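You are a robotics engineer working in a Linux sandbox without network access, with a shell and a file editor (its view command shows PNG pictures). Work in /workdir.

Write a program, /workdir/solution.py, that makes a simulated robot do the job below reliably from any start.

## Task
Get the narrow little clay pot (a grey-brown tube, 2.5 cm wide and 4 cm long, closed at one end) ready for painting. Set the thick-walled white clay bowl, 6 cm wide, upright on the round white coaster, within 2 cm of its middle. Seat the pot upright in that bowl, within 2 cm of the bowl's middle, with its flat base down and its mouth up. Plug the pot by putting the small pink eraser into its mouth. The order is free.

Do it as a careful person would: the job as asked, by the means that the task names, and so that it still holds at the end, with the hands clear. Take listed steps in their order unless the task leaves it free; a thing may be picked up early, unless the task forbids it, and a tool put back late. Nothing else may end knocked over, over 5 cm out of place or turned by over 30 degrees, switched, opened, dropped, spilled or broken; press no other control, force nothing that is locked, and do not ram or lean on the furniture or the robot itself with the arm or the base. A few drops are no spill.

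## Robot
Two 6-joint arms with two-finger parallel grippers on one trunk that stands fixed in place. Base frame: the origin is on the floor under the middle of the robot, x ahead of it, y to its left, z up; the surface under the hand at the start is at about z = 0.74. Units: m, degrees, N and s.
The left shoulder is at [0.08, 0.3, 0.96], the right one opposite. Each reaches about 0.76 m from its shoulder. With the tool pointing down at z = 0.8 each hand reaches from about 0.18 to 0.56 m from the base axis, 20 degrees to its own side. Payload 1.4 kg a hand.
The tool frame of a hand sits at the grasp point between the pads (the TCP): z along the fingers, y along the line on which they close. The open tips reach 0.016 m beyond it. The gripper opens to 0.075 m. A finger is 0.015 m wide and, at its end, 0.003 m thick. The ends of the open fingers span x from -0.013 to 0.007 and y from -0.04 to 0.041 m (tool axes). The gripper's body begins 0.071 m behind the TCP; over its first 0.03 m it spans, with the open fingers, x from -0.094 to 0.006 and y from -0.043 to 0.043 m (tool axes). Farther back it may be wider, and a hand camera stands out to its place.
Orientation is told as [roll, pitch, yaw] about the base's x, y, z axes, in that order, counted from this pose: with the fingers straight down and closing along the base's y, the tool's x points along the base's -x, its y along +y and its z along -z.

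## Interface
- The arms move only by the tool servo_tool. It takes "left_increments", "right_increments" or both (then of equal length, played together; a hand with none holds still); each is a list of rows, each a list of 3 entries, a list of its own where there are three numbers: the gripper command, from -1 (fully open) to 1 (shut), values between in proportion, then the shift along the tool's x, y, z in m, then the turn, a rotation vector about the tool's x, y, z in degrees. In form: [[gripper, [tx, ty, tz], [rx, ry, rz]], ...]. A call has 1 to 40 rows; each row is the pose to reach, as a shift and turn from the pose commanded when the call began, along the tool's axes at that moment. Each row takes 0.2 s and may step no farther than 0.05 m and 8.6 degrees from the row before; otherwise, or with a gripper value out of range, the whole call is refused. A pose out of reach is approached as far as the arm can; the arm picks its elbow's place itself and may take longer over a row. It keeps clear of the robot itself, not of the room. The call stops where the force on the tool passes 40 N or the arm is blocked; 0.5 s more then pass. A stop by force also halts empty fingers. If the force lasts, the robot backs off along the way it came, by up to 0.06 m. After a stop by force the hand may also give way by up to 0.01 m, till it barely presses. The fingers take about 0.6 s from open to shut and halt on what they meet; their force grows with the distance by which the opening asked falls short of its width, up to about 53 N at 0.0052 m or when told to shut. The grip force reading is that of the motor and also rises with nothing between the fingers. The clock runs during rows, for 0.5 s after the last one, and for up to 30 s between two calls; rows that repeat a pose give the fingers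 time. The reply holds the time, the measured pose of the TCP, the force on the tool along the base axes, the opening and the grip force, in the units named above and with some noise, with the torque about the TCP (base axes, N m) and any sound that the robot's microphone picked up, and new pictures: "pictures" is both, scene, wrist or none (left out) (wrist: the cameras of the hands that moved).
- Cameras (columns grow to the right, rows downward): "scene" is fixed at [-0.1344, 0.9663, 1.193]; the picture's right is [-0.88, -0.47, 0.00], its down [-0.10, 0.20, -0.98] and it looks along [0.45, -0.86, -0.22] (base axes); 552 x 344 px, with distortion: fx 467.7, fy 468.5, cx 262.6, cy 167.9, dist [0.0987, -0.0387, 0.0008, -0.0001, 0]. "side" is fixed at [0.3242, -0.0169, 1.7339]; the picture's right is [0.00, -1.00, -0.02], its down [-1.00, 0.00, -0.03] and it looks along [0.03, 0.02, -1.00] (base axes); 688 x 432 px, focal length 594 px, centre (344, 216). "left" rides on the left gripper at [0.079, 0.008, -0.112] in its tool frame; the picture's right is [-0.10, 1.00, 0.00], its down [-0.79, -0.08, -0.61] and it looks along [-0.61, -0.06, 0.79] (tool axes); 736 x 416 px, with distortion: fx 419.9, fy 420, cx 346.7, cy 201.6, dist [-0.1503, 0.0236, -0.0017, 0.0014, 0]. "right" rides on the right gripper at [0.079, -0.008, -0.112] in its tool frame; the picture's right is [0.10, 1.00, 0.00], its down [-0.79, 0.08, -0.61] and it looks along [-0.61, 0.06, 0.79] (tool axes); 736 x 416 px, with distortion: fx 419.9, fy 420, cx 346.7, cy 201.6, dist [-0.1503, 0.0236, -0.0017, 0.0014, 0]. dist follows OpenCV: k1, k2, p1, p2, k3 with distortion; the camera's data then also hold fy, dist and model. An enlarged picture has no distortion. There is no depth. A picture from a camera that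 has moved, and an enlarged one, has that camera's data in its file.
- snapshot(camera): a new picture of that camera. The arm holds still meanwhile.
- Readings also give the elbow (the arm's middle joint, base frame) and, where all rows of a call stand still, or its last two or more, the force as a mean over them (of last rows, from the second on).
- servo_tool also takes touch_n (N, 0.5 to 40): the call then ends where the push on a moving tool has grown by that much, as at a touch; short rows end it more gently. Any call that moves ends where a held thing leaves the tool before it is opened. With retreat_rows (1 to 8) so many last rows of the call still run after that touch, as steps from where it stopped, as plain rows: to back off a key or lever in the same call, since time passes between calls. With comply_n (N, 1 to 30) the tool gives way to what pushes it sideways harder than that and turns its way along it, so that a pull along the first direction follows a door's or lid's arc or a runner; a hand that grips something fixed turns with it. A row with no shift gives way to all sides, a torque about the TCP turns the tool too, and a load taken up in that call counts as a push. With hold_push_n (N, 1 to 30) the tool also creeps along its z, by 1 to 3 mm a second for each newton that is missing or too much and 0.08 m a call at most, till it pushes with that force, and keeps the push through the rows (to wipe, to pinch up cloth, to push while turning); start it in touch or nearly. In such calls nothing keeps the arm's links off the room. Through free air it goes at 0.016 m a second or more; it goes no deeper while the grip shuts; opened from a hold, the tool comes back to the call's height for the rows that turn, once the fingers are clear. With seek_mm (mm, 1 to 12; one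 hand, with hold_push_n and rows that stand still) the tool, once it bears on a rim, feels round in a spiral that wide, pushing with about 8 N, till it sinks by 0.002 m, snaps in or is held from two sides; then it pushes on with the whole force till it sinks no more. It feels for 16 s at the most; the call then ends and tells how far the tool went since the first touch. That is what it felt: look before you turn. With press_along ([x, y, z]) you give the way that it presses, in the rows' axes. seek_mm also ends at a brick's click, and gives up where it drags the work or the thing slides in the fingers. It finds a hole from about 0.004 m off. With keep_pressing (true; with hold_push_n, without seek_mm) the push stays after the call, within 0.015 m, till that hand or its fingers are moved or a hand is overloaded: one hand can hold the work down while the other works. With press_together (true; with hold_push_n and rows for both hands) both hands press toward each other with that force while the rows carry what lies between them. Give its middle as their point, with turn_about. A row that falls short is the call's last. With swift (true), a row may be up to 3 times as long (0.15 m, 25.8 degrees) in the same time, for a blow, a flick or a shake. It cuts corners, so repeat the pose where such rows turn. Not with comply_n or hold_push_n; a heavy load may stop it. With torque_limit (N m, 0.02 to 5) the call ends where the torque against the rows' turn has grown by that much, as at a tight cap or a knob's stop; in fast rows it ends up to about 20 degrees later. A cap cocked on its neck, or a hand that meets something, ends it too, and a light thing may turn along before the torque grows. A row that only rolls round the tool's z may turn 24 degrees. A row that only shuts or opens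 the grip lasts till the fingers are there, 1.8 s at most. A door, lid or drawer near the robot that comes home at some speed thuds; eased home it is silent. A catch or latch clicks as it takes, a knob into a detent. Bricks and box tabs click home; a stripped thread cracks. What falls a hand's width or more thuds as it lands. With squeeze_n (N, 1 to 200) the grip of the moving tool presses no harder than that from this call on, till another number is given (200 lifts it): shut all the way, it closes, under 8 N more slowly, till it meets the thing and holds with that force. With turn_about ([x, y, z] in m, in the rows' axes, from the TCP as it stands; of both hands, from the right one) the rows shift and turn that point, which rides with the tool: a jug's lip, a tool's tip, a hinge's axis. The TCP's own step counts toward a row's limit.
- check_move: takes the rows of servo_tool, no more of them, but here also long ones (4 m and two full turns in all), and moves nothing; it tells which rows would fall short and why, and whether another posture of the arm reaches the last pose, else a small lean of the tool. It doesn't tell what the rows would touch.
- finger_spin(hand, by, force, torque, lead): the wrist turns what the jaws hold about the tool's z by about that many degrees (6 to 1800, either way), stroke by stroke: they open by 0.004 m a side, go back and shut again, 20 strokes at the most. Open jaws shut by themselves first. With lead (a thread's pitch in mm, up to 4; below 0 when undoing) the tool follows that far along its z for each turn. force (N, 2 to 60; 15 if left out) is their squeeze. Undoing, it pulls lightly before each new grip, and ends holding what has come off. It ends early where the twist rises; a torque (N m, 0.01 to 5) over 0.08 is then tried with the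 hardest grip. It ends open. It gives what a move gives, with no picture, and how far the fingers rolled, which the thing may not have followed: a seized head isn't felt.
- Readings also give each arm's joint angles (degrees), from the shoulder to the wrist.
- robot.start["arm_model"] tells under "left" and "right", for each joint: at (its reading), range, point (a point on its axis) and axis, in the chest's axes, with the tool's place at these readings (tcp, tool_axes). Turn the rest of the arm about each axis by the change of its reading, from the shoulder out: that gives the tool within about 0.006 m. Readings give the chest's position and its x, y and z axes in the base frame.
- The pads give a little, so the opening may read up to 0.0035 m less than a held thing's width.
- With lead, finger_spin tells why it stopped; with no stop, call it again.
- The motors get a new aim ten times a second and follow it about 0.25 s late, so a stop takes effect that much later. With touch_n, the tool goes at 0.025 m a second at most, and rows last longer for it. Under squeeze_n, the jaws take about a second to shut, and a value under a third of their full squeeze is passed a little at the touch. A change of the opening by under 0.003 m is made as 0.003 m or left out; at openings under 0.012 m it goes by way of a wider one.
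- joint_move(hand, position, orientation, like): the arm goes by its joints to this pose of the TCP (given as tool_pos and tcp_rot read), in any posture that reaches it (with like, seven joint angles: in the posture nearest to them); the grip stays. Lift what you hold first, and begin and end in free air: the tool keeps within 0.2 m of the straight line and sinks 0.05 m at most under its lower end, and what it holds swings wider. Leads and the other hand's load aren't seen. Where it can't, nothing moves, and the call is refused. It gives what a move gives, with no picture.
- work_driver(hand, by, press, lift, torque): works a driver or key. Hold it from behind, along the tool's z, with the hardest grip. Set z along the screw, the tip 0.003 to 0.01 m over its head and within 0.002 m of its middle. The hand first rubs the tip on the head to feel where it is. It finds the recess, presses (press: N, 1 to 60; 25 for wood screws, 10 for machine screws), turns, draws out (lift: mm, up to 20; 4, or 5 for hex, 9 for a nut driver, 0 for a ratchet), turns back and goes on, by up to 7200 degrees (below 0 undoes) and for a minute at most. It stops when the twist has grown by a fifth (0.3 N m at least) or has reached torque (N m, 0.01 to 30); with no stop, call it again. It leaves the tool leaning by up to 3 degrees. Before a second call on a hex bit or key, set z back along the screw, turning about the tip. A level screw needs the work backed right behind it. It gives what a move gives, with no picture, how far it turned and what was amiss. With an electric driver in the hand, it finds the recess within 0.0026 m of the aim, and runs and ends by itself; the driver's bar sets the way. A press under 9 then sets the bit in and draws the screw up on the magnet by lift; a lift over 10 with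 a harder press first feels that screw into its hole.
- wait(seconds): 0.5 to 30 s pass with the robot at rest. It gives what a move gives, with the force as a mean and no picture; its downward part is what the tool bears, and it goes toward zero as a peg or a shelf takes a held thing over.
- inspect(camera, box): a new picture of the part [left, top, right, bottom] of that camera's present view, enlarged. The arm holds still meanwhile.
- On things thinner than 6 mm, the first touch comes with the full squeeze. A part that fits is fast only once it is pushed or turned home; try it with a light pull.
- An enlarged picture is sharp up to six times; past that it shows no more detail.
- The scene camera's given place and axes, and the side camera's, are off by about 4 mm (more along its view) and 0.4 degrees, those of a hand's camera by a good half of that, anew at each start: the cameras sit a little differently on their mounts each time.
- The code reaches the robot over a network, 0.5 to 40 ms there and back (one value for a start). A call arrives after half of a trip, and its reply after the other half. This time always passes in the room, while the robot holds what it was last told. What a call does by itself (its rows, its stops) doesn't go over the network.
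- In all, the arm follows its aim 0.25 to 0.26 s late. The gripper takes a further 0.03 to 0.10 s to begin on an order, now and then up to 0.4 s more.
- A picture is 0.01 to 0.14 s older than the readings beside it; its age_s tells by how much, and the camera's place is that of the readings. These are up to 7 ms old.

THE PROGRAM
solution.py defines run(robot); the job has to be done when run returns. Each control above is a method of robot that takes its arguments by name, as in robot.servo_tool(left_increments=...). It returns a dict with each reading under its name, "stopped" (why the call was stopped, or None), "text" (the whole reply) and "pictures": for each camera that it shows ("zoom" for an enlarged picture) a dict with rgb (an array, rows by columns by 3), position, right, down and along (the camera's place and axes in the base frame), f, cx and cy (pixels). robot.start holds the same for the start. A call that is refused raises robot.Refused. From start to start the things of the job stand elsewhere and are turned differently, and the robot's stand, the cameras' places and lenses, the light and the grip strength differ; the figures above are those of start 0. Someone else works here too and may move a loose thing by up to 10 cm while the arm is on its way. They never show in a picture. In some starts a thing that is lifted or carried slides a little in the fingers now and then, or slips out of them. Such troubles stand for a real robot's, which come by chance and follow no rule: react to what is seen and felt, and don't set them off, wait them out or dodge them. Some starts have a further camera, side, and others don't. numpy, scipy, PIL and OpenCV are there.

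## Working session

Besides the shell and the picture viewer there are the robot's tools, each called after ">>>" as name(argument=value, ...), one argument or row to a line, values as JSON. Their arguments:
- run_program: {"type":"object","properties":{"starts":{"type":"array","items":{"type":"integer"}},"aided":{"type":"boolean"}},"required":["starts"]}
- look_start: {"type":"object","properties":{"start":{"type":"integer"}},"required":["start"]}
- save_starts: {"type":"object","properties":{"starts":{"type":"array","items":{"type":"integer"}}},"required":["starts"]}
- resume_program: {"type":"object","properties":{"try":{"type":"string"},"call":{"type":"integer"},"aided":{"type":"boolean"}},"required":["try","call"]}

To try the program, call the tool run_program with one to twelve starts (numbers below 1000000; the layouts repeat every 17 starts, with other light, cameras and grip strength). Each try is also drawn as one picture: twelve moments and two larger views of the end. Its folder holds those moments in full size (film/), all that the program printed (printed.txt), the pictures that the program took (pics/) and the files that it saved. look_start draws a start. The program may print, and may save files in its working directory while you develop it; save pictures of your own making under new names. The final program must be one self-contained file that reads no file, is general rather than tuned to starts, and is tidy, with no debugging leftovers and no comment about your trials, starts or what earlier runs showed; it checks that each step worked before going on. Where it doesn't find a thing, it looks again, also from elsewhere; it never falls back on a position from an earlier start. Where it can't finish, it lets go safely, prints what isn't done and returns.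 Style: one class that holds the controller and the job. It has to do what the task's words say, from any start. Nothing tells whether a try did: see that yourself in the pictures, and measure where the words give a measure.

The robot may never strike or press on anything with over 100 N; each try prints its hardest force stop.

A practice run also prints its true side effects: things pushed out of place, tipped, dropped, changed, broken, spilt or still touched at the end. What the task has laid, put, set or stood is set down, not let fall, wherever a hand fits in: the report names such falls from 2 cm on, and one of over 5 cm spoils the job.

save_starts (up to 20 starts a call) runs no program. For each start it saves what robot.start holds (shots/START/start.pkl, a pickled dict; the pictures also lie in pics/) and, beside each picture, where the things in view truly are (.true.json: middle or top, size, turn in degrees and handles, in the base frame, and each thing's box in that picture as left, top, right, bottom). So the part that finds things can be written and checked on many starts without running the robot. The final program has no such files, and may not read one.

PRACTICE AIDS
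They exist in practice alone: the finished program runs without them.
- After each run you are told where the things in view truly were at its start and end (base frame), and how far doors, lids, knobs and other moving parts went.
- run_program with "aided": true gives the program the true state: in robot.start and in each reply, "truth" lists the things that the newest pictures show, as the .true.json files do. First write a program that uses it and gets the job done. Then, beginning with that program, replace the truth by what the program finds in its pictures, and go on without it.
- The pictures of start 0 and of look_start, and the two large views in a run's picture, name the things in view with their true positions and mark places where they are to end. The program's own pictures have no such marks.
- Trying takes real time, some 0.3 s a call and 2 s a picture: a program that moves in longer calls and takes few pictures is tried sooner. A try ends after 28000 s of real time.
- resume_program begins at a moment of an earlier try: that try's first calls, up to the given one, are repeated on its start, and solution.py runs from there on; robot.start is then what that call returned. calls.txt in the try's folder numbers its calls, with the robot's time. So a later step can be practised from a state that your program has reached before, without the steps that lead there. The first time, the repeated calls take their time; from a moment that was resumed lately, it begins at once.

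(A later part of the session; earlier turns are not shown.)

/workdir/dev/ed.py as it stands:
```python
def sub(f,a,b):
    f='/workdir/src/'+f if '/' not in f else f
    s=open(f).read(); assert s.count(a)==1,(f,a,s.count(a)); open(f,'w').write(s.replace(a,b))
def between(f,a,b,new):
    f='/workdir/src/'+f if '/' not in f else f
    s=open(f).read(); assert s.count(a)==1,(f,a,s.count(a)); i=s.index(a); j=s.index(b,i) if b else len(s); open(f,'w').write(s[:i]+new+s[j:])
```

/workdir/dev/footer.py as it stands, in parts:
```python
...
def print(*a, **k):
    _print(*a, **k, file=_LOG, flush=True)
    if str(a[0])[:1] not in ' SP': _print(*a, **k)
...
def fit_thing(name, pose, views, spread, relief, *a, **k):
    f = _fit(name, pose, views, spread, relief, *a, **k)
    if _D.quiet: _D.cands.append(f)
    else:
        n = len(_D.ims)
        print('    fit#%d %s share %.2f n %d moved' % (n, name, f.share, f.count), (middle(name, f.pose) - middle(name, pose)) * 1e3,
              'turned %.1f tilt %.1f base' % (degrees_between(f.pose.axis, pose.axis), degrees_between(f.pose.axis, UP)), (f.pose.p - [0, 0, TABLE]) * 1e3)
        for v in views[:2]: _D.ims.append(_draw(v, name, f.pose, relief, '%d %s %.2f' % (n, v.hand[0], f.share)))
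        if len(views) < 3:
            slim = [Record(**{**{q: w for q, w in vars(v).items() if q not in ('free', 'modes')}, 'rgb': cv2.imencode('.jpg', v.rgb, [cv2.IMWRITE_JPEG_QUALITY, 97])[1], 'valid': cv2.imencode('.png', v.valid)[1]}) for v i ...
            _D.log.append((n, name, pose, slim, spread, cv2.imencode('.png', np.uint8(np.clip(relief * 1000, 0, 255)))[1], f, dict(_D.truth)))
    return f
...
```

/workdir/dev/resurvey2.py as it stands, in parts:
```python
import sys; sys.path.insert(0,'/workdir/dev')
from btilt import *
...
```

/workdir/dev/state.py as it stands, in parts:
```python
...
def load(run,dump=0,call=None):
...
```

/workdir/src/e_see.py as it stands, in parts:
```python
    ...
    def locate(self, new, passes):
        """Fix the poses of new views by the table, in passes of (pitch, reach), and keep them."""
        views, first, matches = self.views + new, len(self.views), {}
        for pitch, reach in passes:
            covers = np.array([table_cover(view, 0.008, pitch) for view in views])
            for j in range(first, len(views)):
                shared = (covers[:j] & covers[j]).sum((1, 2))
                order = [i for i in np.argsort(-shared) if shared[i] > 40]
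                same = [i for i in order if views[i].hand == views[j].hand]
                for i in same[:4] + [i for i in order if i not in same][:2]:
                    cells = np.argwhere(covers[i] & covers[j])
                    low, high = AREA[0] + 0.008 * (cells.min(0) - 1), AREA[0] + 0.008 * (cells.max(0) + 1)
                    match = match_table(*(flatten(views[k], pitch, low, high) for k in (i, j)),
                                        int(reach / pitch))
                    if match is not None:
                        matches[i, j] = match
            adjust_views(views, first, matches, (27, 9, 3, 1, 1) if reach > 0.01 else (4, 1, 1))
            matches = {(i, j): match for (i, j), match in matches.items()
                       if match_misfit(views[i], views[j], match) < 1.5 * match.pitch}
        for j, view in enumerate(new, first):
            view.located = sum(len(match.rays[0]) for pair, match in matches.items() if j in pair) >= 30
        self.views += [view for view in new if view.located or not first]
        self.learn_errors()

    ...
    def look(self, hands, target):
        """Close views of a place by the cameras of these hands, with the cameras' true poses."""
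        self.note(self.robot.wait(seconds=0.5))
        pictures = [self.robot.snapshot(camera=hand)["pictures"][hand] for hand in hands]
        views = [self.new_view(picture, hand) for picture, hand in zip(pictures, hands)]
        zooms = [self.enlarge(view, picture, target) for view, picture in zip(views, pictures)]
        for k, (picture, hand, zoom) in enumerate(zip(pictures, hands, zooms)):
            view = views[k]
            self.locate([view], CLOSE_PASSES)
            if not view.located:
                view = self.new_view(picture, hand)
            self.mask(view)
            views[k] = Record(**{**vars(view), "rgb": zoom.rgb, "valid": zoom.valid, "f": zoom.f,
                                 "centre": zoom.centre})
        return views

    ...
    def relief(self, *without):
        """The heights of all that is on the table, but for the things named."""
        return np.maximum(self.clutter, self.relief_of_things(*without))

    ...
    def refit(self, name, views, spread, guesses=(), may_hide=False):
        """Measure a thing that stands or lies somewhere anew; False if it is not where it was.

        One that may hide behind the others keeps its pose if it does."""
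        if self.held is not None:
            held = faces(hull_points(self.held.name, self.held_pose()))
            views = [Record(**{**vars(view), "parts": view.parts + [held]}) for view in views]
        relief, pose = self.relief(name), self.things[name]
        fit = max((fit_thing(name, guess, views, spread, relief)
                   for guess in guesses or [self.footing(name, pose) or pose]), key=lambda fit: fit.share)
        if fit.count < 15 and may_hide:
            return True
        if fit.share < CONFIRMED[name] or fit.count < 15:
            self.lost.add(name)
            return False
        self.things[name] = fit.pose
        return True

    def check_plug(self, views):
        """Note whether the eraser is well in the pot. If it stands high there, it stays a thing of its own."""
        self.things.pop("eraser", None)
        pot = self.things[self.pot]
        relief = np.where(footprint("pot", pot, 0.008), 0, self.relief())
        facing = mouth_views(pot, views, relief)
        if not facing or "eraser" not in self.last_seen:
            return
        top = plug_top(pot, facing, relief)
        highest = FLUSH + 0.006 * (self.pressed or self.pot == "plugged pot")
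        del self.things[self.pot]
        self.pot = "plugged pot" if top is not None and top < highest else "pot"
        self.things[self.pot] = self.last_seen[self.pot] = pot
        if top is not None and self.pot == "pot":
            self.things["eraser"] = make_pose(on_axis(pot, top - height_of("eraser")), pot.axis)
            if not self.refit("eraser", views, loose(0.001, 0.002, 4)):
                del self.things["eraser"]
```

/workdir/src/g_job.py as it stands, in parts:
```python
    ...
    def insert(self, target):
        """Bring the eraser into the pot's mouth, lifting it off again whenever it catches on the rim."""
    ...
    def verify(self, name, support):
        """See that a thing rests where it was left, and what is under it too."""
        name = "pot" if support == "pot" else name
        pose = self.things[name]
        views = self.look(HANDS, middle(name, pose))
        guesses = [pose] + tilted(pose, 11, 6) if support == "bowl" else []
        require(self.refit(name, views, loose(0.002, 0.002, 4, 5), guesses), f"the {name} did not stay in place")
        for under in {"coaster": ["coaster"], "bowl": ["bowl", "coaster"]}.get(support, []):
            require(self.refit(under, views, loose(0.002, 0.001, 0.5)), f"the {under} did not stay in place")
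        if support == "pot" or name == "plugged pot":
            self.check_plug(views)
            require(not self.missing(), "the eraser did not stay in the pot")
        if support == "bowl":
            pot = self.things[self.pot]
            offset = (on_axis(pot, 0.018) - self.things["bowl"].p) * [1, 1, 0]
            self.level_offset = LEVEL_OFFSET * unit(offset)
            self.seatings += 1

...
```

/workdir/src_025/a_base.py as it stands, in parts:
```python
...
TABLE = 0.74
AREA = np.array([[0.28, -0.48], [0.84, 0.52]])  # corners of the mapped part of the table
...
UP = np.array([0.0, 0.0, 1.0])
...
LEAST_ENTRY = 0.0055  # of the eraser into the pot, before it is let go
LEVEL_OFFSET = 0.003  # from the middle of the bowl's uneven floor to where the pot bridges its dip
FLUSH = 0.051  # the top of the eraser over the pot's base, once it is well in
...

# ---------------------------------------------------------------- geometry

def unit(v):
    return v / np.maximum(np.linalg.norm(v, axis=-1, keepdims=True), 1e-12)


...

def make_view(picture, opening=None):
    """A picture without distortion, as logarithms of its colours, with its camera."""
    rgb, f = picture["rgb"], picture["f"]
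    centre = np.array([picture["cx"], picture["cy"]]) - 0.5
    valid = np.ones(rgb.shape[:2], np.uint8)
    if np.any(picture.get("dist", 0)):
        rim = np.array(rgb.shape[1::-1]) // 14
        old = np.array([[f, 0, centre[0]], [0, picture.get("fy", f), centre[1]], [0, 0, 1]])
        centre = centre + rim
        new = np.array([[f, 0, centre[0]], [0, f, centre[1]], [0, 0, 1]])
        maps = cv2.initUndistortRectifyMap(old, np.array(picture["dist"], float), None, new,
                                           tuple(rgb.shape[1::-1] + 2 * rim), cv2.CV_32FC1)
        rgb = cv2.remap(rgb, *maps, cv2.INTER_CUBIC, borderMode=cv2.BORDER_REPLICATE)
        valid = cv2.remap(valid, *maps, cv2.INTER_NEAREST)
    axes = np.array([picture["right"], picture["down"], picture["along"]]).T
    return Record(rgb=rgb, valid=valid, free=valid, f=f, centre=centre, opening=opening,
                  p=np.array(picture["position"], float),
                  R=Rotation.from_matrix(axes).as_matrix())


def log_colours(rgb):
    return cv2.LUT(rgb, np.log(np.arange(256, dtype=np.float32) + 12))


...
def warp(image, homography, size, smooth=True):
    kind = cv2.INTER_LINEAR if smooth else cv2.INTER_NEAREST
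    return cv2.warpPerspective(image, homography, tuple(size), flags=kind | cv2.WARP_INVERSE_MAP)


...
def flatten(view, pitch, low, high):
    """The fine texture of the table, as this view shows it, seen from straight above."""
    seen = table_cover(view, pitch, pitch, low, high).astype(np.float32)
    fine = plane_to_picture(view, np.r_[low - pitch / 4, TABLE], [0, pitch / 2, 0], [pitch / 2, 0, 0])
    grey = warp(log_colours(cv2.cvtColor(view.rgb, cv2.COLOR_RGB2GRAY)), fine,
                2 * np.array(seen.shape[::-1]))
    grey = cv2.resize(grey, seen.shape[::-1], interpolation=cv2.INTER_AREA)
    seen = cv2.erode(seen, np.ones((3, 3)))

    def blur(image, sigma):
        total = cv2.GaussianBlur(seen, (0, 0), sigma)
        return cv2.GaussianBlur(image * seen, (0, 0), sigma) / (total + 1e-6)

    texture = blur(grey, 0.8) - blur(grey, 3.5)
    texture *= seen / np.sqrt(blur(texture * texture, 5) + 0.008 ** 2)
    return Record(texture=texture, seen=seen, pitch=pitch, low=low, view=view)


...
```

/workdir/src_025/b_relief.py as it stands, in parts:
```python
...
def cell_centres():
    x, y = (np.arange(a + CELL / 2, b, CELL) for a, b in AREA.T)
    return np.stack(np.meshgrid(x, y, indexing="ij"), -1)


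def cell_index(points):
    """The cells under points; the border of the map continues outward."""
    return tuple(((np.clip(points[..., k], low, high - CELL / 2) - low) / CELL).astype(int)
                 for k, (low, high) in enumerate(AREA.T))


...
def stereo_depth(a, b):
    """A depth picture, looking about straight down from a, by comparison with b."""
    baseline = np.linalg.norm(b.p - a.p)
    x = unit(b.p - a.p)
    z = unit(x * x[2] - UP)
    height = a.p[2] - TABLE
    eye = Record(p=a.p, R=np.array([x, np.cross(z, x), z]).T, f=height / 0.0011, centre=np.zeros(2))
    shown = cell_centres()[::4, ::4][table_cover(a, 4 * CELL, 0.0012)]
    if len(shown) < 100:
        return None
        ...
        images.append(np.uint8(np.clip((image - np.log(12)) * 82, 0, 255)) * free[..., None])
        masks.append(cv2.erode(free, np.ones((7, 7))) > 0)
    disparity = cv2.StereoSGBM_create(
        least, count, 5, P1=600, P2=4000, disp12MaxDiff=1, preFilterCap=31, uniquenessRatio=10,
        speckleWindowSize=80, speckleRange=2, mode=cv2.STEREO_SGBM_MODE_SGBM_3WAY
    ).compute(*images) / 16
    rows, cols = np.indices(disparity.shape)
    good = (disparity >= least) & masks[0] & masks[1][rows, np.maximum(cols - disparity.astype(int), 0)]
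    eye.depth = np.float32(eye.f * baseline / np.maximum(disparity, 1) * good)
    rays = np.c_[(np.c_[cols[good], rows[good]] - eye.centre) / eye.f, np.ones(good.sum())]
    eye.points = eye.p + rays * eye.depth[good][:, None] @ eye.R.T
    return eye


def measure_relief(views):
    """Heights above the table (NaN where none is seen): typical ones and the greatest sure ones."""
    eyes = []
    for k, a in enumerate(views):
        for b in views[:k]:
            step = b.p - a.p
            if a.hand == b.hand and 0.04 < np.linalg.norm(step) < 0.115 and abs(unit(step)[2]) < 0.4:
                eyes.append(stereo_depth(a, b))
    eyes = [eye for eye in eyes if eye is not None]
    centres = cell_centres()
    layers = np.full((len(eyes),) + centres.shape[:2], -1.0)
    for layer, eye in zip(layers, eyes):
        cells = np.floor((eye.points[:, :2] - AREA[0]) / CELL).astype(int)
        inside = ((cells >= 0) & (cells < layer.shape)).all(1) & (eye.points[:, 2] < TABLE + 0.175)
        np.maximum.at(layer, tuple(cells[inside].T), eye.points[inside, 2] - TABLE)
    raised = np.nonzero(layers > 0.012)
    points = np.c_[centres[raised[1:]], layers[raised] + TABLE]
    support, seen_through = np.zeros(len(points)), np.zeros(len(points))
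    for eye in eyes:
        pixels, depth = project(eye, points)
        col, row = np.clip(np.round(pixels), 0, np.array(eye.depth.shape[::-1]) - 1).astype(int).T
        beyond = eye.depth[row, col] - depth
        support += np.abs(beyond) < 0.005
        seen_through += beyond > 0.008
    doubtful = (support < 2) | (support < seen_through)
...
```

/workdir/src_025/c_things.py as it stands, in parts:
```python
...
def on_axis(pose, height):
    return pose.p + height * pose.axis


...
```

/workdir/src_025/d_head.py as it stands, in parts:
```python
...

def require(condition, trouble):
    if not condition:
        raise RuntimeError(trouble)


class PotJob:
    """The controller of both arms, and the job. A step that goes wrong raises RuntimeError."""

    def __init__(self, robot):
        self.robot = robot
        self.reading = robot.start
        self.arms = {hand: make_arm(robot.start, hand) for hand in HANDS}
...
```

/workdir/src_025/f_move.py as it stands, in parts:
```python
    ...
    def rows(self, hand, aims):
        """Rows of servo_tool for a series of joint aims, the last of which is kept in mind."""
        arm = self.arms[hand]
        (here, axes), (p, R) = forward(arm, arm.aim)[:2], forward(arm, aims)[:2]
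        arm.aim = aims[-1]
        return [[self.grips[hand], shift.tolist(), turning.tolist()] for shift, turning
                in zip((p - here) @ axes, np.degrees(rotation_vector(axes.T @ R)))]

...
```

```bash
cd /workdir; cat > /tmp/e2.py <<'EOF'
import sys; sys.path.insert(0,'/workdir/dev')
from ed import *
sub('a_base.py','''def make_view(picture, opening=None):
    """A picture without distortion, as logarithms of its colours, with its camera."""''','''def changed(record, **fields):
    return Record(**{**vars(record), **fields})


def make_view(picture, opening=None):
    """A picture without distortion, with its camera."""''')
sub('a_base.py','''    return Record(rgb=rgb, valid=valid, free=valid, f=f, centre=centre, opening=opening,
                  p=np.array(picture["position"], float),
                  R=Rotation.from_matrix(axes).as_matrix())''','''    return Record(rgb=rgb, grey=cv2.cvtColor(rgb, cv2.COLOR_RGB2GRAY), valid=valid, free=valid,
                  f=f, centre=centre, opening=opening,
                  p=np.array(picture["position"], float), R=Rotation.from_matrix(axes).as_matrix())''')
sub('a_base.py','''    grey = warp(log_colours(cv2.cvtColor(view.rgb, cv2.COLOR_RGB2GRAY)), fine,
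                2 * np.array(seen.shape[::-1]))''','''    grey = warp(log_colours(view.grey), fine, 2 * np.array(seen.shape[::-1]))''')
sub('e_see.py','''        self.views += [view for view in new if view.located or not first]''','''        self.views += [changed(view, rgb=None, valid=None) for view in new if view.located or not first]''')
sub('e_see.py','''            views[k] = Record(**{**vars(view), "rgb": zoom.rgb, "valid": zoom.valid, "f": zoom.f,
                                 "centre": zoom.centre})''','''            views[k] = changed(view, rgb=zoom.rgb, valid=zoom.valid, f=zoom.f, centre=zoom.centre)''')
sub('e_see.py','''[Record(**{**vars(view), "parts": view.parts + [held]}) for view in views]''','''[changed(view, parts=view.parts + [held]) for view in views]''')
sub('b_relief.py','''    """A depth picture, looking about straight down from a, by comparison with b."""''','''    """A depth picture, looking about straight down from a, by comparison with b; and its relief."""''')
between('b_relief.py','''    eye.depth = np.float32(eye.f * baseline''','''def measure_relief''','''    depth = eye.f * baseline / np.maximum(disparity, 1) * good
    rays = np.c_[(np.c_[cols[good], rows[good]] - eye.centre) / eye.f, np.ones(good.sum())]
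    points = eye.p + rays * depth[good][:, None] @ eye.R.T
    points = points[((points[:, :2] > AREA[0]) & (points[:, :2] < AREA[1])).all(1) & (points[:, 2] < TABLE + 0.175)]
    eye.depth, eye.relief = np.float16(depth), np.full(cell_centres().shape[:2], -1, np.float32)
    np.maximum.at(eye.relief, cell_index(points), np.float32(points[:, 2] - TABLE))
    return eye


''')
between('b_relief.py','''    centres = cell_centres()
    layers = np.full(''','''    raised = np.nonzero''','''    require(eyes, "the table was not seen")
    layers = np.array([eye.relief for eye in eyes])
''')
sub('b_relief.py','np.c_[centres[raised[1:]], layers[raised] + TABLE]','np.c_[cell_centres()[raised[1:]], layers[raised] + TABLE]')
sub('d_head.py','''def require(condition, trouble):
    if not condition:
        raise RuntimeError(trouble)


''','')
sub('a_base.py','''def changed(record, **fields):
    return Record(**{**vars(record), **fields})


''','')
sub('a_base.py','''# ---------------------------------------------------------------- geometry
''','''def require(condition, trouble):
    if not condition:
        raise RuntimeError(trouble)


def changed(record, **fields):
    return Record(**{**vars(record), **fields})


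# ---------------------------------------------------------------- geometry
''')
sub('g_job.py','''            offset = (on_axis(pot, 0.018) - self.things["bowl"].p) * [1, 1, 0]
            self.level_offset = LEVEL_OFFSET * unit(offset)
''','''            level = pot.p + LEVEL_OFFSET * unit(pot.axis * [1, 1, 0])
            self.level_offset = (level - self.things["bowl"].p) * [1, 1, 0] - 0.0004 * UP
''')
sub('a_base.py','''LEVEL_OFFSET = 0.003  # from the middle of the bowl's uneven floor to where the pot bridges its dip''','''LEVEL_OFFSET = 0.0032  # from where the pot leans into the dip of the bowl's floor to where it bridges it''')
EOF
python /tmp/e2.py; python dev/mem.py 025_start26 /tmp/r1.npy; python -c "
import numpy as np
a,b=np.load('/tmp/r0.npy'),np.load('/tmp/r1.npy'); d=np.abs(np.nan_to_num(a)-np.nan_to_num(b)); print((d>.001).sum((1,2)),(np.isnan(a)!=np.isnan(b)).sum(),d.size)"; grep -n "Record(\*\*" src/*
```

```text
import (98, 98)
tours (101, 101)
located (182, 193)
relief (265, 331) 3.415381908416748
spots (266, 331)
survey (294, 331)
plan (294, 331) 2.848950147628784
outlook (294, 331)
651 (474, 840, 3)
[55 69] 10 280000
src/a_base.py:125:    return Record(**{**vars(record), **fields})
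```

```bash
cd /workdir; sed -i "s/if q not in ('free', 'modes')}/if q not in ('free', 'modes', 'grey')}/" dev/footer.py; grep -n -B4 -A14 "Trouble" runs/027_start15/log.txt | cut -c1-230 | grep -v glide; grep -h "plug top" runs/02[67]_*/log.txt | awk '{print int($3)}' | sort -n | uniq -c | tr '\n' ';'; grep -n -B12 -A22 "Trouble" runs/027_start20/log.txt | cut -c1-250 | grep -v "fit#"
```

```text
253-    fit#107 bowl share 0.74 n 175 moved [-0.4 -0.2  0.3] turned 0.1 tilt 0.1 base [ 507.1 -138.3    6.8]
254-    fit#109 coaster share 0.53 n 176 moved [ 0.1 -0.2 -0.4] turned 0.2 tilt 0.2 base [ 507.8 -138.    -0.4]
255-   plug top 61.6
256-    fit#111 eraser share 0.53 n 90 moved [ 0.1 -0.2 -3.8] turned 3.2 tilt 12.8 base [ 502.  -139.4   49.8]
257:Trouble: the eraser did not stay in the pot
259-   find bowl True | 0.62-0.06 n757 [ 507 -138  756] t0 | 0.31-0.13 n750 [489 169 756] t0 | 0.29-0.14 n750 [511 174 756] t0
260-   find coaster True | 0.51-0.10 n758 [ 508 -137  743] t1 | 0.40-0.20 n664 [ 505 -142  743] t1 | 0.26-0.26 n885 [713  97 743] t0
261-   find pot True | 0.51-0.10 n773 [ 504 -138  775] t9 | 0.39-0.22 n706 [ 505 -137  766] t0 | 0.41-0.25 n650 [529 181 753] t90
262-   plug top 45.0
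263-SURVEY {'bowl': array([ 507.8, -138.2,  756.7]), 'coaster': array([ 508.2, -137.6,  743.2]), 'plugged pot': array([ 503.5, -139.1,  779.8])} seats {'left': array([ 3. ,  2.1, -4.4]), 'right': array([-1. ,  0.8,  1.8])}
264-PLAN plugged pot right lean 10 z [0.31, 0.13, -0.94] -> seat v 1.23 t 441
266-  fingers r 40.6 -> 42.0 force 0.1 
268-   look r [-0.1 -0.1 -0.1] 0.1 
269-    fit#113 plugged pot share 0.75 n 114 moved [0.8 0.4 0.1] turned 0.5 tilt 9.2 base [ 507.8 -137.    16.2]
271-  settle r by [  1.2   1.8 -26.6] miss [-0.  -1.5  1.1] 0.3 calls 1
--
596-    fit#319 bowl share 0.72 n 172 moved [-4.  -0.8 -0. ] turned 0.0 tilt 0.0 base [ 499.6 -141.8    6.5]
597-    fit#321 coaster share 0.52 n 191 moved [-4.6 -1.5 -0.9] turned 0.4 tilt 0.4 base [ 500.8 -142.3   -0.9]
598-   plug top 71.0
599-    fit#323 eraser share 0.40 n 128 moved [ 0.5 -0.7 -0.3] turned 0.8 tilt 11.4 base [ 491.3 -143.5   62.3]
600:Trouble: the eraser did not stay in the pot
602-   find bowl True | 0.63-0.05 n752 [ 500 -141  756] t0 | 0.31-0.14 n746 [483 171 756] t0 | 0.29-0.15 n751 [511 174 756] t0
603-   find coaster True | 0.52-0.10 n763 [ 501 -141  742] t1 | 0.43-0.20 n637 [ 498 -146  742] t1 | 0.27-0.25 n887 [713  97 742] t1
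604-   find pot True | 0.53-0.10 n801 [ 496 -142  776] t11 | 0.42-0.25 n607 [528 181 752] t90 | 0.40-0.25 n599 [529 181 752] t90
605-   plug top 44.0
606-SURVEY {'bowl': array([ 500.1, -142. ,  756.5]), 'coaster': array([ 501.3, -141.7,  742.9]), 'plugged pot': array([ 495.9, -142.6,  779.9])} seats {'left': array([ 3.1,  2.1, -4.4]), 'right': array([-0.9,  0.8,  1.8])}
607-PLAN plugged pot right lean 5 z [0.28, -0.0, -0.96] -> seat v 1.22 t 881
609-  fingers r 40.6 -> 41.6 force 0.2 
611-   look r [ 0.  -0.1  0.1] 0.1 
612-    fit#325 plugged pot share 0.71 n 119 moved [ 0.6 -0.   0.1] turned 0.1 tilt 11.3 base [ 501.1 -142.7   16.5]
614-  settle r by [  0.1   0.8 -28.2] miss [ 1.  -1.   1.2] 0.2 calls 1
      1 0;      3 40;     16 41;     29 42;     38 43;     21 44;     24 45;     27 46;      3 47;      5 48;      2 49;      1 55;      1 61;      1 71;779-  sink 2.3 [ 0.6  0.2 11.7] [ 0.1  0.6 10.3] [0.1 0.  9. ] [-1.1 -0.8  5.1] [0.4 0.  3.1] [0.7 1.3 2.8] [0.7 1.7 2.4] [1.4 3.4 2.3]
780-  fingers r 40.6 -> 41.1 force 0.0 
781-  glide r to [497.8 -71.2  99.5] by [ 0.  0. 45.] miss [-0.7 -1.1 -1.5] 0.2 F [-0.1  0.3 -1.6] w 41.1  
782-   look l [ 0. -0. -0.] 0.0 r [0.1 0.1 0.1] 0.0 {'bowl': ([0.51, -0.056, 0.757], 0), 'coaster': ([0.511, -0.057, 0.744], 0), 'pot': ([0.511, -0.053, 0.777], 13), 'eraser': ([0.512, -0.051, 0.789], 14)}
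790:Trouble: the plugged pot did not stay in place
791-  glide r to [497.2 -72.2 143.1] by [ 0.  0. 45.] miss [-0.7 -0.6 -0.4] 0.1 F [-0.3 -1.3 -2.3] w 41.1  
792-   find bowl True | 0.58-0.06 n755 [501 -65 756] t1 | 0.30-0.14 n729 [477 264 756] t0 | 0.27-0.15 n697 [506 267 756] t0
793-   find coaster True | 0.43-0.20 n687 [501 -66 743] t1 | 0.32-0.10 n653 [498 -71 743] t1 | 0.27-0.25 n872 [714 188 744] t0
794-   find plugged pot True | 0.54-0.20 n698 [501 -62 780] t19 | 0.45-0.21 n608 [524 270 752] t90 | 0.43-0.24 n769 [756 425 752] t89
795-   plug top 41.6
796-SURVEY {'bowl': array([501.5, -65.2, 757. ]), 'coaster': array([501.6, -66.1, 743.5]), 'plugged pot': array([501.7, -62.2, 780.5])} seats {'left': array([-0.8, -1.3,  0.5]), 'right': array([-2.7, -0.2, -2.6])}
797-PLAN plugged pot right lean 35 z [0.18, 0.21, -0.96] -> seat v 1.19 t 1110
798-  glide l to [330. 340. 240.] by [-191.8   65.8  -21.8] miss [0.1 1.8 2.6] 0.4 F [ 3.6 -0.2  0.7] w 75.1  
799-  fingers r 40.6 -> 42.2 force 0.0 
800-  glide r to [500.3 -63.4  98.6] by [ -19.6  211.8 -164.5] miss [4.6 0.7 0.2] 0.6 F [-1.2 -1.2  0.1] w 42.2  
801-   look r [ 0.2 -0.1  0. ] 0.0 
803-  glide r to [499.4 -64.6  71.5] by [ -5.8  -1.8 -27.3] miss [-0.3 -1.1 -3.6] 0.7 F [ 1.2 -0.2  2.2] w 42.2  
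804-  settle r by [ -5.8  -1.8 -27.3] miss [-0.3 -1.1 -3.6] 0.7 calls 1
805-   look r [-0.   0.3 -0. ] 0.1 
807-  glide r to [499.3 -64.3  53.6] by [  0.2   1.2 -14.4] miss [ 0.5 -0.2  1.4] 0.5 F [ 0.2 -0.8  1.5] w 42.2  
808-  settle r by [  0.2   1.2 -14.4] miss [ 0.5 -0.2  1.4] 0.5 calls 1
809-   look r [-0.  -0.2  0. ] 0.0 
811-  fingers r 0.0 -> 25.2 force 16.5 
812-  glide r to [500.2 -65.1  76.3] by [ 0.  0. 20.] miss [ 0.3 -1.  -2.2] 0.2 F [ 3.1  1.4 -1.5] w 25.2  
```

```bash
cd /workdir; cat > /tmp/e3.py <<'EOF'
import sys; sys.path.insert(0,'/workdir/dev')
from ed import *
sub('e_see.py','''        highest = FLUSH + 0.006 * (self.pressed or self.pot == "plugged pot")
        del self.things[self.pot]
        self.pot = "plugged pot" if top is not None and top < highest else "pot"''','''        plugged = top is not None and (self.pot == "plugged pot" or top < FLUSH + 0.006 * self.pressed)
        del self.things[self.pot]
        self.pot = "plugged pot" if plugged else "pot"''')
EOF
python /tmp/e3.py; rm -rf runs/027_start{26,20,19,15,8}/.link; sed -i 's/print(.time %.0f cpu %.0f. % (_tm.time() - t0, _tm.process_time()))/import resource; print("time %.0f cpu %.0f mem %d" % (_tm.time() - t0, _tm.process_time(), resource.getrusage(resource.RUSAGE_SELF).ru_maxrss \/\/ 1024))/' dev/footer.py; tail -7 dev/footer.py | head -3; sh dev/build.sh
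```

```text
    try: _run(_Robot(robot))
    except Exception: print(_tb.format_exc())
    import resource; print("time %.0f cpu %.0f mem %d" % (_tm.time() - t0, _tm.process_time(), resource.getrusage(resource.RUSAGE_SELF).ru_maxrss // 1024))
2034 solution.py
```

>>> run_program(
  starts=[37,38,39,40,41,42],
  aided=true,
)

```text
start 37: the program ran to its end; ended at 350 s after 255 calls; force stops 0; side effects: none; picture: runs/028_start37/film.png
truly, at the start (base frame, m): clay pinch bowl middle [0.488, 0.14, 0.751], turned -179.0 degrees; round clay coaster middle [0.508, -0.071, 0.744], turned 47.0 degrees; tall clay pot middle [0.547, -0.115, 0.752], turned -27.0 degrees; pink eraser middle [0.609, 0.091, 0.753], turned -157.0 degrees; sanding sponge middle [0.493, 0.273, 0.753]; terracotta clay pack middle [0.51, -0.2, 0.755], turned -90.0 degrees; front end flap middle [0.618, -0.341, 0.892], turned to 22.0 degrees (shut -90.0, open 22.0); round sponge middle [0.533, -0.451, 0.754]; emery cloth middle [0.591, 0.35, 0.743], its own corners [[0.541, 0.376, 0.755], [0.497, 0.304, 0.744], [0.708, 0.337, 0.745], [0.674, 0.384, 0.74]], 100% lying open; yellow slip cup middle [0.585, -0.221, 0.756], turned -90.0 degrees; paper towel middle [0.556, 0.146, 0.74], its own corners [[0.483, 0.225, 0.74], [0.491, 0.042, 0.74], [0.646, 0.054, 0.74], [0.61, 0.266, 0.74]], 100% lying open; clay stopper middle [0.511, 0.073, 0.748], turned -90.0 degrees; clay pack middle [0.678, -0.334, 0.774], turned -85.0 degrees; paper towel middle [0.562, 0.086, 0.741], its own corners [[0.479, 0.22, 0.74], [0.502, -0.088, 0.74], [0.681, -0.007, 0.74], [0.642, 0.231, 0.741]], 100% lying open; small clay dish middle [0.56, 0.047, 0.747], turned -90.0 degrees;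 steel modelling tool middle [0.656, 0.131, 0.743], turned 91.0 degrees
truly, at the end (base frame, m): clay pinch bowl middle [0.512, -0.072, 0.757], turned -105.0 degrees; round clay coaster middle [0.509, -0.072, 0.744], turned 46.0 degrees; tall clay pot middle [0.512, -0.071, 0.778], turned 42.0 degrees; pink eraser middle [0.512, -0.071, 0.789], turned 169.0 degrees; front end flap middle [0.618, -0.341, 0.892], turned to 22.0 degrees (shut -90.0, open 22.0); sanding sponge middle [0.493, 0.273, 0.753]; terracotta clay pack middle [0.51, -0.2, 0.755], turned -90.0 degrees; round sponge middle [0.533, -0.451, 0.754]; yellow slip cup middle [0.585, -0.221, 0.756], turned -90.0 degrees; emery cloth middle [0.591, 0.35, 0.743], its own corners [[0.541, 0.376, 0.755], [0.497, 0.304, 0.744], [0.708, 0.337, 0.745], [0.674, 0.384, 0.74]], 100% lying open; paper towel middle [0.556, 0.146, 0.74], its own corners [[0.483, 0.225, 0.74], [0.491, 0.042, 0.74], [0.646, 0.054, 0.74], [0.61, 0.266, 0.74]], 100% lying open; clay pack middle [0.678, -0.334, 0.774], turned -85.0 degrees; clay stopper middle [0.511, 0.073, 0.748], turned -90.0 degrees; near side flap middle [0.739, -0.226, 0.871], turned to 78.0 degrees (shut -90.0, open 78.0); paper towel middle [0.562, 0.086, 0.741], its own corners [[0.479, 0.22, 0.74], [0.502, -0.088, 0.74], [0.681, -0.007, 0.74], [0.642, 0.231, 0.741]], 100% lying open; far side flap middle [0.758, -0.407, 0.894], turned to 26.0 degrees (shut -90.0, open 26.0)
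truly, parts that move: front end flap turns from -90 (shut) to 22 (open) degrees: 22 at the start, 22 to 22 on the way, 22 at the end; near side flap turns from -90 (shut) to 78 (open) degrees: 78 at the start, 78 to 78 on the way, 78 at the end; far side flap turns from -90 (shut) to 26 (open) degrees: 26 at the start, 26 to 26 on the way, 26 at the end
Done.
time 588 cpu 120 mem 325

start 38: the program ran to its end; ended at 809 s after 509 calls; force stops 0; side effects: none; picture: runs/028_start38/film.png
truly, at the start (base frame, m): clay pinch bowl middle [0.415, 0.055, 0.751], turned 18.0 degrees; round clay coaster middle [0.445, -0.115, 0.744], turned -90.0 degrees; tall clay pot middle [0.408, -0.197, 0.753], turned -170.0 degrees; pink eraser middle [0.52, 0.005, 0.753], turned -39.0 degrees; terracotta clay pack middle [0.41, -0.3, 0.755], turned -90.0 degrees; yellow slip cup middle [0.485, -0.321, 0.756], turned -90.0 degrees; emery cloth middle [0.491, 0.25, 0.743], its own corners [[0.441, 0.276, 0.755], [0.397, 0.204, 0.744], [0.608, 0.237, 0.745], [0.574, 0.284, 0.74]], 100% lying open; front end flap middle [0.518, -0.441, 0.892], turned to 22.0 degrees (shut -90.0, open 22.0); sanding sponge middle [0.393, 0.173, 0.753]; pink sponge middle [0.55, 0.335, 0.756]; near side flap middle [0.639, -0.326, 0.871], turned to 78.0 degrees (shut -90.0, open 78.0); clay pack middle [0.578, -0.434, 0.774], turned -85.0 degrees; steel pottery rib middle [0.525, -0.139, 0.741], turned -90.0 degrees; care card middle [0.565, 0.44, 0.74], its own corners [[0.499, 0.407, 0.74], [0.626, 0.398, 0.74], [0.631, 0.473, 0.74], [0.504, 0.482, 0.74]], 100% lying open; lump of soft clay middle [0.37, 0.535, 0.766]; clay roller middle [0.455, 0.53, 0.765],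 turned -90.0 degrees
truly, at the end (base frame, m): clay pinch bowl middle [0.445, -0.114, 0.757], turned -12.0 degrees; round clay coaster middle [0.445, -0.115, 0.744], turned -90.0 degrees; tall clay pot middle [0.516, -0.062, 0.762], turned -152.0 degrees; pink eraser middle [0.517, -0.063, 0.773], turned -60.0 degrees; front end flap middle [0.518, -0.441, 0.892], turned to 22.0 degrees (shut -90.0, open 22.0); terracotta clay pack middle [0.41, -0.3, 0.755], turned -90.0 degrees; yellow slip cup middle [0.485, -0.321, 0.756], turned -90.0 degrees; lump of soft clay middle [0.37, 0.535, 0.766]; sanding sponge middle [0.393, 0.173, 0.753]; emery cloth middle [0.491, 0.25, 0.743], its own corners [[0.441, 0.276, 0.755], [0.397, 0.204, 0.744], [0.608, 0.237, 0.745], [0.574, 0.284, 0.74]], 100% lying open; canvas board middle [0.395, 0.53, 0.746], turned -90.0 degrees; pink sponge middle [0.55, 0.335, 0.756]; near side flap middle [0.639, -0.326, 0.871], turned to 78.0 degrees (shut -90.0, open 78.0); round sponge middle [0.433, -0.551, 0.754]; clay pack middle [0.578, -0.434, 0.774], turned -85.0 degrees; care card middle [0.565, 0.44, 0.74], its own corners [[0.499, 0.407, 0.74], [0.626, 0.398, 0.74], [0.631, 0.473, 0.74], [0.504, 0.482, 0.74]], 100% lying open
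truly, parts that move: front end flap turns from -90 (shut) to 22 (open) degrees: 22 at the start, 22 to 22 on the way, 22 at the end; near side flap turns from -90 (shut) to 78 (open) degrees: 78 at the start, 78 to 78 on the way, 78 at the end; far side flap turns from -90 (shut) to 26 (open) degrees: 26 at the start, 26 to 26 on the way, 26 at the end
Trouble: the plugged pot was not where it had been
Trouble: the plugged pot was not where it had been
Trouble: the plugged pot was not where it had been
Trouble: the plugged pot was not where it had been
Trouble: the plugged pot was not where it had been
Trouble: the plugged pot was not where it had been
Trouble: the plugged pot was not where it had been
Trouble: the plugged pot was not where it had been
Trouble: the plugged pot was not where it had been
Trouble: the plugged pot was not where it had been
Not done: the pot is not upright in the bowl
time 1049 cpu 371 mem 513

start 39: the program ran to its end; ended at 392 s after 299 calls; force stops 0; side effects: none; picture: runs/028_start39/film.png
truly, at the start (base frame, m): clay pinch bowl middle [0.554, 0.132, 0.751], turned 72.0 degrees; round clay coaster middle [0.58, -0.068, 0.744], turned -104.0 degrees; tall clay pot middle [0.559, -0.116, 0.76], turned -77.0 degrees; pink eraser middle [0.599, 0.194, 0.753], turned -5.0 degrees; sanding sponge middle [0.543, 0.273, 0.753]; terracotta clay pack middle [0.56, -0.2, 0.755], turned -90.0 degrees; round sponge middle [0.583, -0.451, 0.754]; front end flap middle [0.668, -0.341, 0.892], turned to 22.0 degrees (shut -90.0, open 22.0); yellow slip cup middle [0.635, -0.221, 0.756], turned -90.0 degrees; emery cloth middle [0.641, 0.35, 0.743], its own corners [[0.591, 0.376, 0.755], [0.547, 0.304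, 0.744], [0.758, 0.337, 0.745], [0.724, 0.384, 0.74]], 100% lying open; paper towel middle [0.606, 0.146, 0.74], its own corners [[0.533, 0.225, 0.74], [0.541, 0.042, 0.74], [0.696, 0.054, 0.74], [0.66, 0.266, 0.74]], 100% lying open; clay stopper middle [0.561, 0.073, 0.748], turned -90.0 degrees; clay pack middle [0.728, -0.334, 0.774], turned -85.0 degrees; paper towel middle [0.612, 0.086, 0.741], its own corners [[0.528, 0.22, 0.74], [0.552, -0.088, 0.74], [0.731, -0.007, 0.74], [0.692, 0.231, 0.741]], 100% lying open; pink sponge middle [0.7, 0.435, 0.756]; small clay dish middle [0.61, 0.047, 0.747], turned -90.0 degrees
truly, at the end (base frame, m): clay pinch bowl middle [0.581, -0.069, 0.757], turned 12.0 degrees; round clay coaster middle [0.581, -0.068, 0.744], turned -104.0 degrees; tall clay pot middle [0.581, -0.069, 0.778], turned 33.0 degrees; pink eraser middle [0.581, -0.069, 0.791], turned -20.0 degrees; sanding sponge middle [0.543, 0.273, 0.753]; terracotta clay pack middle [0.56, -0.2, 0.755], turned -90.0 degrees; front end flap middle [0.668, -0.341, 0.892], turned to 22.0 degrees (shut -90.0, open 22.0); round sponge middle [0.583, -0.451, 0.754]; emery cloth middle [0.641, 0.35, 0.743], its own corners [[0.591, 0.376, 0.755], [0.547, 0.304, 0.744], [0.758, 0.337, 0.745], [0.724, 0.384, 0.74]], 100% lying open; yellow slip cup middle [0.635, -0.221, 0.756], turned -90.0 degrees; paper towel middle [0.606, 0.146, 0.74], its own corners [[0.533, 0.225, 0.74], [0.541, 0.042, 0.74], [0.696, 0.054, 0.74], [0.66, 0.266, 0.74]], 100% lying open; clay stopper middle [0.561, 0.073, 0.748], turned -90.0 degrees
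truly, parts that move: front end flap turns from -90 (shut) to 22 (open) degrees: 22 at the start, 22 to 22 on the way, 22 at the end; near side flap turns from -90 (shut) to 78 (open) degrees: 78 at the start, 78 to 78 on the way, 78 at the end; far side flap turns from -90 (shut) to 26 (open) degrees: 26 at the start, 26 to 26 on the way, 26 at the end
Done.
time 638 cpu 111 mem 312

start 40: the program ran to its end; ended at 553 s after 384 calls; force stops 0; side effects: none; picture: runs/028_start40/film.png
truly, at the start (base frame, m): clay pinch bowl middle [0.481, 0.217, 0.751], turned -172.0 degrees; round clay coaster middle [0.518, -0.008, 0.744], turned 90.0 degrees; tall clay pot middle [0.507, -0.062, 0.76], turned -114.0 degrees; pink eraser middle [0.61, 0.181, 0.753], turned -156.0 degrees; sanding sponge middle [0.493, 0.323, 0.753]; round sponge middle [0.533, -0.401, 0.754]; front end flap middle [0.618, -0.291, 0.892], turned to 22.0 degrees (shut -90.0, open 22.0); terracotta clay pack middle [0.51, -0.15, 0.755], turned -90.0 degrees; paper towel middle [0.556, 0.196, 0.74], its own corners [[0.483, 0.275, 0.74], [0.491, 0.092, 0.74], [0.646, 0.104, 0.74], [0.61, 0.316, 0.74]], 100% lying open; clay stopper middle [0.511, 0.123, 0.748], turned -90.0 degrees; emery cloth middle [0.591, 0.4, 0.743], its own corners [[0.541, 0.426, 0.755], [0.497, 0.354, 0.744], [0.708, 0.387, 0.745], [0.674, 0.434, 0.74]], 100% lying open; yellow slip cup middle [0.585, -0.171, 0.756], turned -90.0 degrees; paper towel middle [0.562, 0.136, 0.741], its own corners [[0.478, 0.27, 0.741], [0.502, -0.038, 0.74], [0.681, 0.043, 0.74], [0.642, 0.281, 0.741]], 100% lying open; small clay dish middle [0.56, 0.097, 0.747], turned -90.0 degrees; clay pack middle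 [0.678, -0.284, 0.774], turned -85.0 degrees; steel modelling tool middle [0.656, 0.181, 0.743], turned 91.0 degrees
truly, at the end (base frame, m): clay pinch bowl middle [0.525, -0.009, 0.757], turned 77.0 degrees; round clay coaster middle [0.523, -0.008, 0.744], turned 89.0 degrees; tall clay pot middle [0.525, -0.01, 0.778], turned -88.0 degrees; pink eraser middle [0.526, -0.011, 0.788], turned -141.0 degrees; sanding sponge middle [0.493, 0.323, 0.753]; front end flap middle [0.618, -0.291, 0.892], turned to 22.0 degrees (shut -90.0, open 22.0); round sponge middle [0.533, -0.401, 0.754]; terracotta clay pack middle [0.51, -0.15, 0.755], turned -90.0 degrees; emery cloth middle [0.591, 0.4, 0.743], its own corners [[0.541, 0.426, 0.755], [0.497, 0.354, 0.744], [0.708, 0.387, 0.745], [0.674, 0.434, 0.74]], 100% lying open; paper towel middle [0.556, 0.196, 0.74], its own corners [[0.483, 0.275, 0.74], [0.491, 0.092, 0.74], [0.646, 0.104, 0.74], [0.61, 0.316, 0.74]], 100% lying open; clay stopper middle [0.511, 0.123, 0.748], turned -90.0 degrees; yellow slip cup middle [0.585, -0.171, 0.756], turned -90.0 degrees; paper towel middle [0.562, 0.136, 0.741], its own corners [[0.478, 0.27, 0.74], [0.502, -0.038, 0.74], [0.681, 0.043, 0.74], [0.642, 0.281, 0.741]], 100% lying open; small clay dish middle [0.56, 0.097, 0.747], turned -90.0 degrees; clay pack middle [0.678, -0.284, 0.774], turned -85.0 degrees; pink sponge middle [0.65, 0.485, 0.756]
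truly, parts that move: front end flap turns from -90 (shut) to 22 (open) degrees: 22 at the start, 22 to 22 on the way, 22 at the end; near side flap turns from -90 (shut) to 78 (open) degrees: 78 at the start, 78 to 78 on the way, 78 at the end; far side flap turns from -90 (shut) to 26 (open) degrees: 26 at the start, 26 to 26 on the way, 26 at the end
Trouble: the bowl slipped from the fingers
Done.
time 825 cpu 168 mem 347

start 41: the program ran to its end; ended at 287 s after 212 calls; force stops 0; side effects: none; picture: runs/028_start41/film.png
truly, at the start (base frame, m): clay pinch bowl middle [0.384, 0.057, 0.751], turned 144.0 degrees; round clay coaster middle [0.429, -0.161, 0.744], turned -84.0 degrees; tall clay pot middle [0.408, -0.207, 0.76], turned -90.0 degrees; pink eraser middle [0.506, 0.044, 0.753], turned -70.0 degrees; terracotta clay pack middle [0.41, -0.3, 0.755], turned -90.0 degrees; yellow slip cup middle [0.485, -0.321, 0.756], turned -90.0 degrees; emery cloth middle [0.491, 0.25, 0.743], its own corners [[0.441, 0.276, 0.755], [0.397, 0.204, 0.744], [0.608, 0.237, 0.745], [0.574, 0.284, 0.74]], 100% lying open; sanding sponge middle [0.393, 0.173, 0.753]; front end flap middle [0.518, -0.441, 0.892], turned to 22.0 degrees (shut -90.0, open 22.0); pink sponge middle [0.55, 0.335, 0.756]; near side flap middle [0.639, -0.326, 0.871], turned to 78.0 degrees (shut -90.0, open 78.0); clay pack middle [0.578, -0.434, 0.774], turned -85.0 degrees; steel pottery rib middle [0.525, -0.139, 0.741], turned -90.0 degrees; clay coil middle [0.508, -0.109, 0.745], turned -132.0 degrees; care card middle [0.565, 0.44, 0.74], its own corners [[0.499, 0.407, 0.74], [0.626, 0.398, 0.74], [0.631, 0.473, 0.74], [0.504, 0.482, 0.74]],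 100% lying open; lump of soft clay middle [0.37, 0.535, 0.766]
truly, at the end (base frame, m): clay pinch bowl middle [0.433, -0.158, 0.757], turned 123.0 degrees; round clay coaster middle [0.431, -0.159, 0.744], turned -85.0 degrees; tall clay pot middle [0.434, -0.158, 0.778], turned 19.0 degrees; pink eraser middle [0.434, -0.158, 0.789], turned 39.0 degrees; front end flap middle [0.518, -0.441, 0.892], turned to 22.0 degrees (shut -90.0, open 22.0); terracotta clay pack middle [0.41, -0.3, 0.755], turned -90.0 degrees; yellow slip cup middle [0.485, -0.321, 0.756], turned -90.0 degrees; sanding sponge middle [0.393, 0.173, 0.753]; emery cloth middle [0.491, 0.25, 0.743], its own corners [[0.441, 0.276, 0.755], [0.397, 0.204, 0.744], [0.608, 0.237, 0.745], [0.574, 0.284, 0.74]], 100% lying open; canvas board middle [0.395, 0.53, 0.746], turned -90.0 degrees; pink sponge middle [0.55, 0.335, 0.756]; round sponge middle [0.433, -0.551, 0.754]; near side flap middle [0.639, -0.326, 0.871], turned to 78.0 degrees (shut -90.0, open 78.0); clay pack middle [0.578, -0.434, 0.774], turned -85.0 degrees; care card middle [0.565, 0.44, 0.74], its own corners [[0.499, 0.407, 0.74], [0.626, 0.398, 0.74], [0.631, 0.473, 0.74], [0.504, 0.482, 0.74]], 100% lying open; steel pottery rib middle [0.525, -0.139, 0.741], turned -90.0 degrees
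truly, parts that move: front end flap turns from -90 (shut) to 22 (open) degrees: 22 at the start, 22 to 22 on the way, 22 at the end; near side flap turns from -90 (shut) to 78 (open) degrees: 78 at the start, 78 to 78 on the way, 78 at the end; far side flap turns from -90 (shut) to 26 (open) degrees: 26 at the start, 26 to 26 on the way, 26 at the end
Done.
time 476 cpu 87 mem 320

start 42: the program ran to its end; ended at 405 s after 300 calls; force stops 0; side effects: none; picture: runs/028_start42/film.png
truly, at the start (base frame, m): clay pinch bowl middle [0.456, 0.195, 0.751], turned -74.0 degrees; round clay coaster middle [0.462, 0.008, 0.744], turned 79.0 degrees; tall clay pot middle [0.469, -0.05, 0.752], turned -5.0 degrees; pink eraser middle [0.53, 0.215, 0.753], turned 122.0 degrees; sanding sponge middle [0.443, 0.323, 0.753]; front end flap middle [0.568, -0.291, 0.892], turned to 22.0 degrees (shut -90.0, open 22.0); round sponge middle [0.483, -0.401, 0.754]; terracotta clay pack middle [0.46, -0.15, 0.755], turned -90.0 degrees; paper towel middle [0.506, 0.196, 0.74], its own corners [[0.433, 0.275, 0.74], [0.441, 0.092, 0.74], [0.596, 0.104, 0.74], [0.56, 0.316, 0.74]], 100% lying open; emery cloth middle [0.541, 0.4, 0.743], its own corners [[0.491, 0.426, 0.755], [0.447, 0.354, 0.744], [0.658, 0.387, 0.745], [0.624, 0.434, 0.74]], 100% lying open; yellow slip cup middle [0.535, -0.171, 0.756], turned -90.0 degrees; clay stopper middle [0.461, 0.123, 0.748], turned -90.0 degrees; paper towel middle [0.512, 0.136, 0.741], its own corners [[0.428, 0.27, 0.74], [0.452, -0.038, 0.74], [0.631, 0.043, 0.74], [0.592, 0.281, 0.741]], 100% lying open; clay pack middle [0.628, -0.284, 0.774], turned -85.0 degrees; small clay dish middle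 [0.51, 0.097, 0.747], turned -90.0 degrees; steel modelling tool middle [0.606, 0.181, 0.743], turned 91.0 degrees
truly, at the end (base frame, m): clay pinch bowl middle [0.458, 0.008, 0.757], turned -75.0 degrees; round clay coaster middle [0.459, 0.008, 0.744], turned 78.0 degrees; tall clay pot middle [0.458, 0.008, 0.778], turned -135.0 degrees; pink eraser middle [0.458, 0.008, 0.793], turned 64.0 degrees; front end flap middle [0.568, -0.291, 0.892], turned to 22.0 degrees (shut -90.0, open 22.0); sanding sponge middle [0.443, 0.323, 0.753]; round sponge middle [0.483, -0.401, 0.754]; terracotta clay pack middle [0.46, -0.15, 0.755], turned -90.0 degrees; emery cloth middle [0.541, 0.4, 0.743], its own corners [[0.491, 0.426, 0.755], [0.447, 0.354, 0.744], [0.658, 0.387, 0.745], [0.624, 0.434, 0.74]], 100% lying open; paper towel middle [0.506, 0.196, 0.74], its own corners [[0.433, 0.275, 0.74], [0.441, 0.092, 0.74], [0.596, 0.104, 0.74], [0.56, 0.316, 0.74]], 100% lying open; yellow slip cup middle [0.535, -0.171, 0.756], turned -90.0 degrees; clay stopper middle [0.461, 0.123, 0.748], turned -90.0 degrees; clay pack middle [0.628, -0.284, 0.774], turned -85.0 degrees; paper towel middle [0.512, 0.136, 0.741], its own corners [[0.429, 0.27, 0.74], [0.452, -0.038, 0.74], [0.631, 0.043, 0.74], [0.592, 0.281, 0.741]], 100% lying open; pink sponge middle [0.6, 0.485, 0.756]; far side flap middle [0.708, -0.357, 0.894], turned to 26.0 degrees (shut -90.0, open 26.0)
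truly, parts that move: front end flap turns from -90 (shut) to 22 (open) degrees: 22 at the start, 22 to 22 on the way, 22 at the end; far side flap turns from -90 (shut) to 26 (open) degrees: 26 at the start, 26 to 26 on the way, 26 at the end; near side flap turns from -90 (shut) to 78 (open) degrees: 78 at the start, 78 to 78 on the way, 78 at the end
Done.
time 681 cpu 138 mem 320
```

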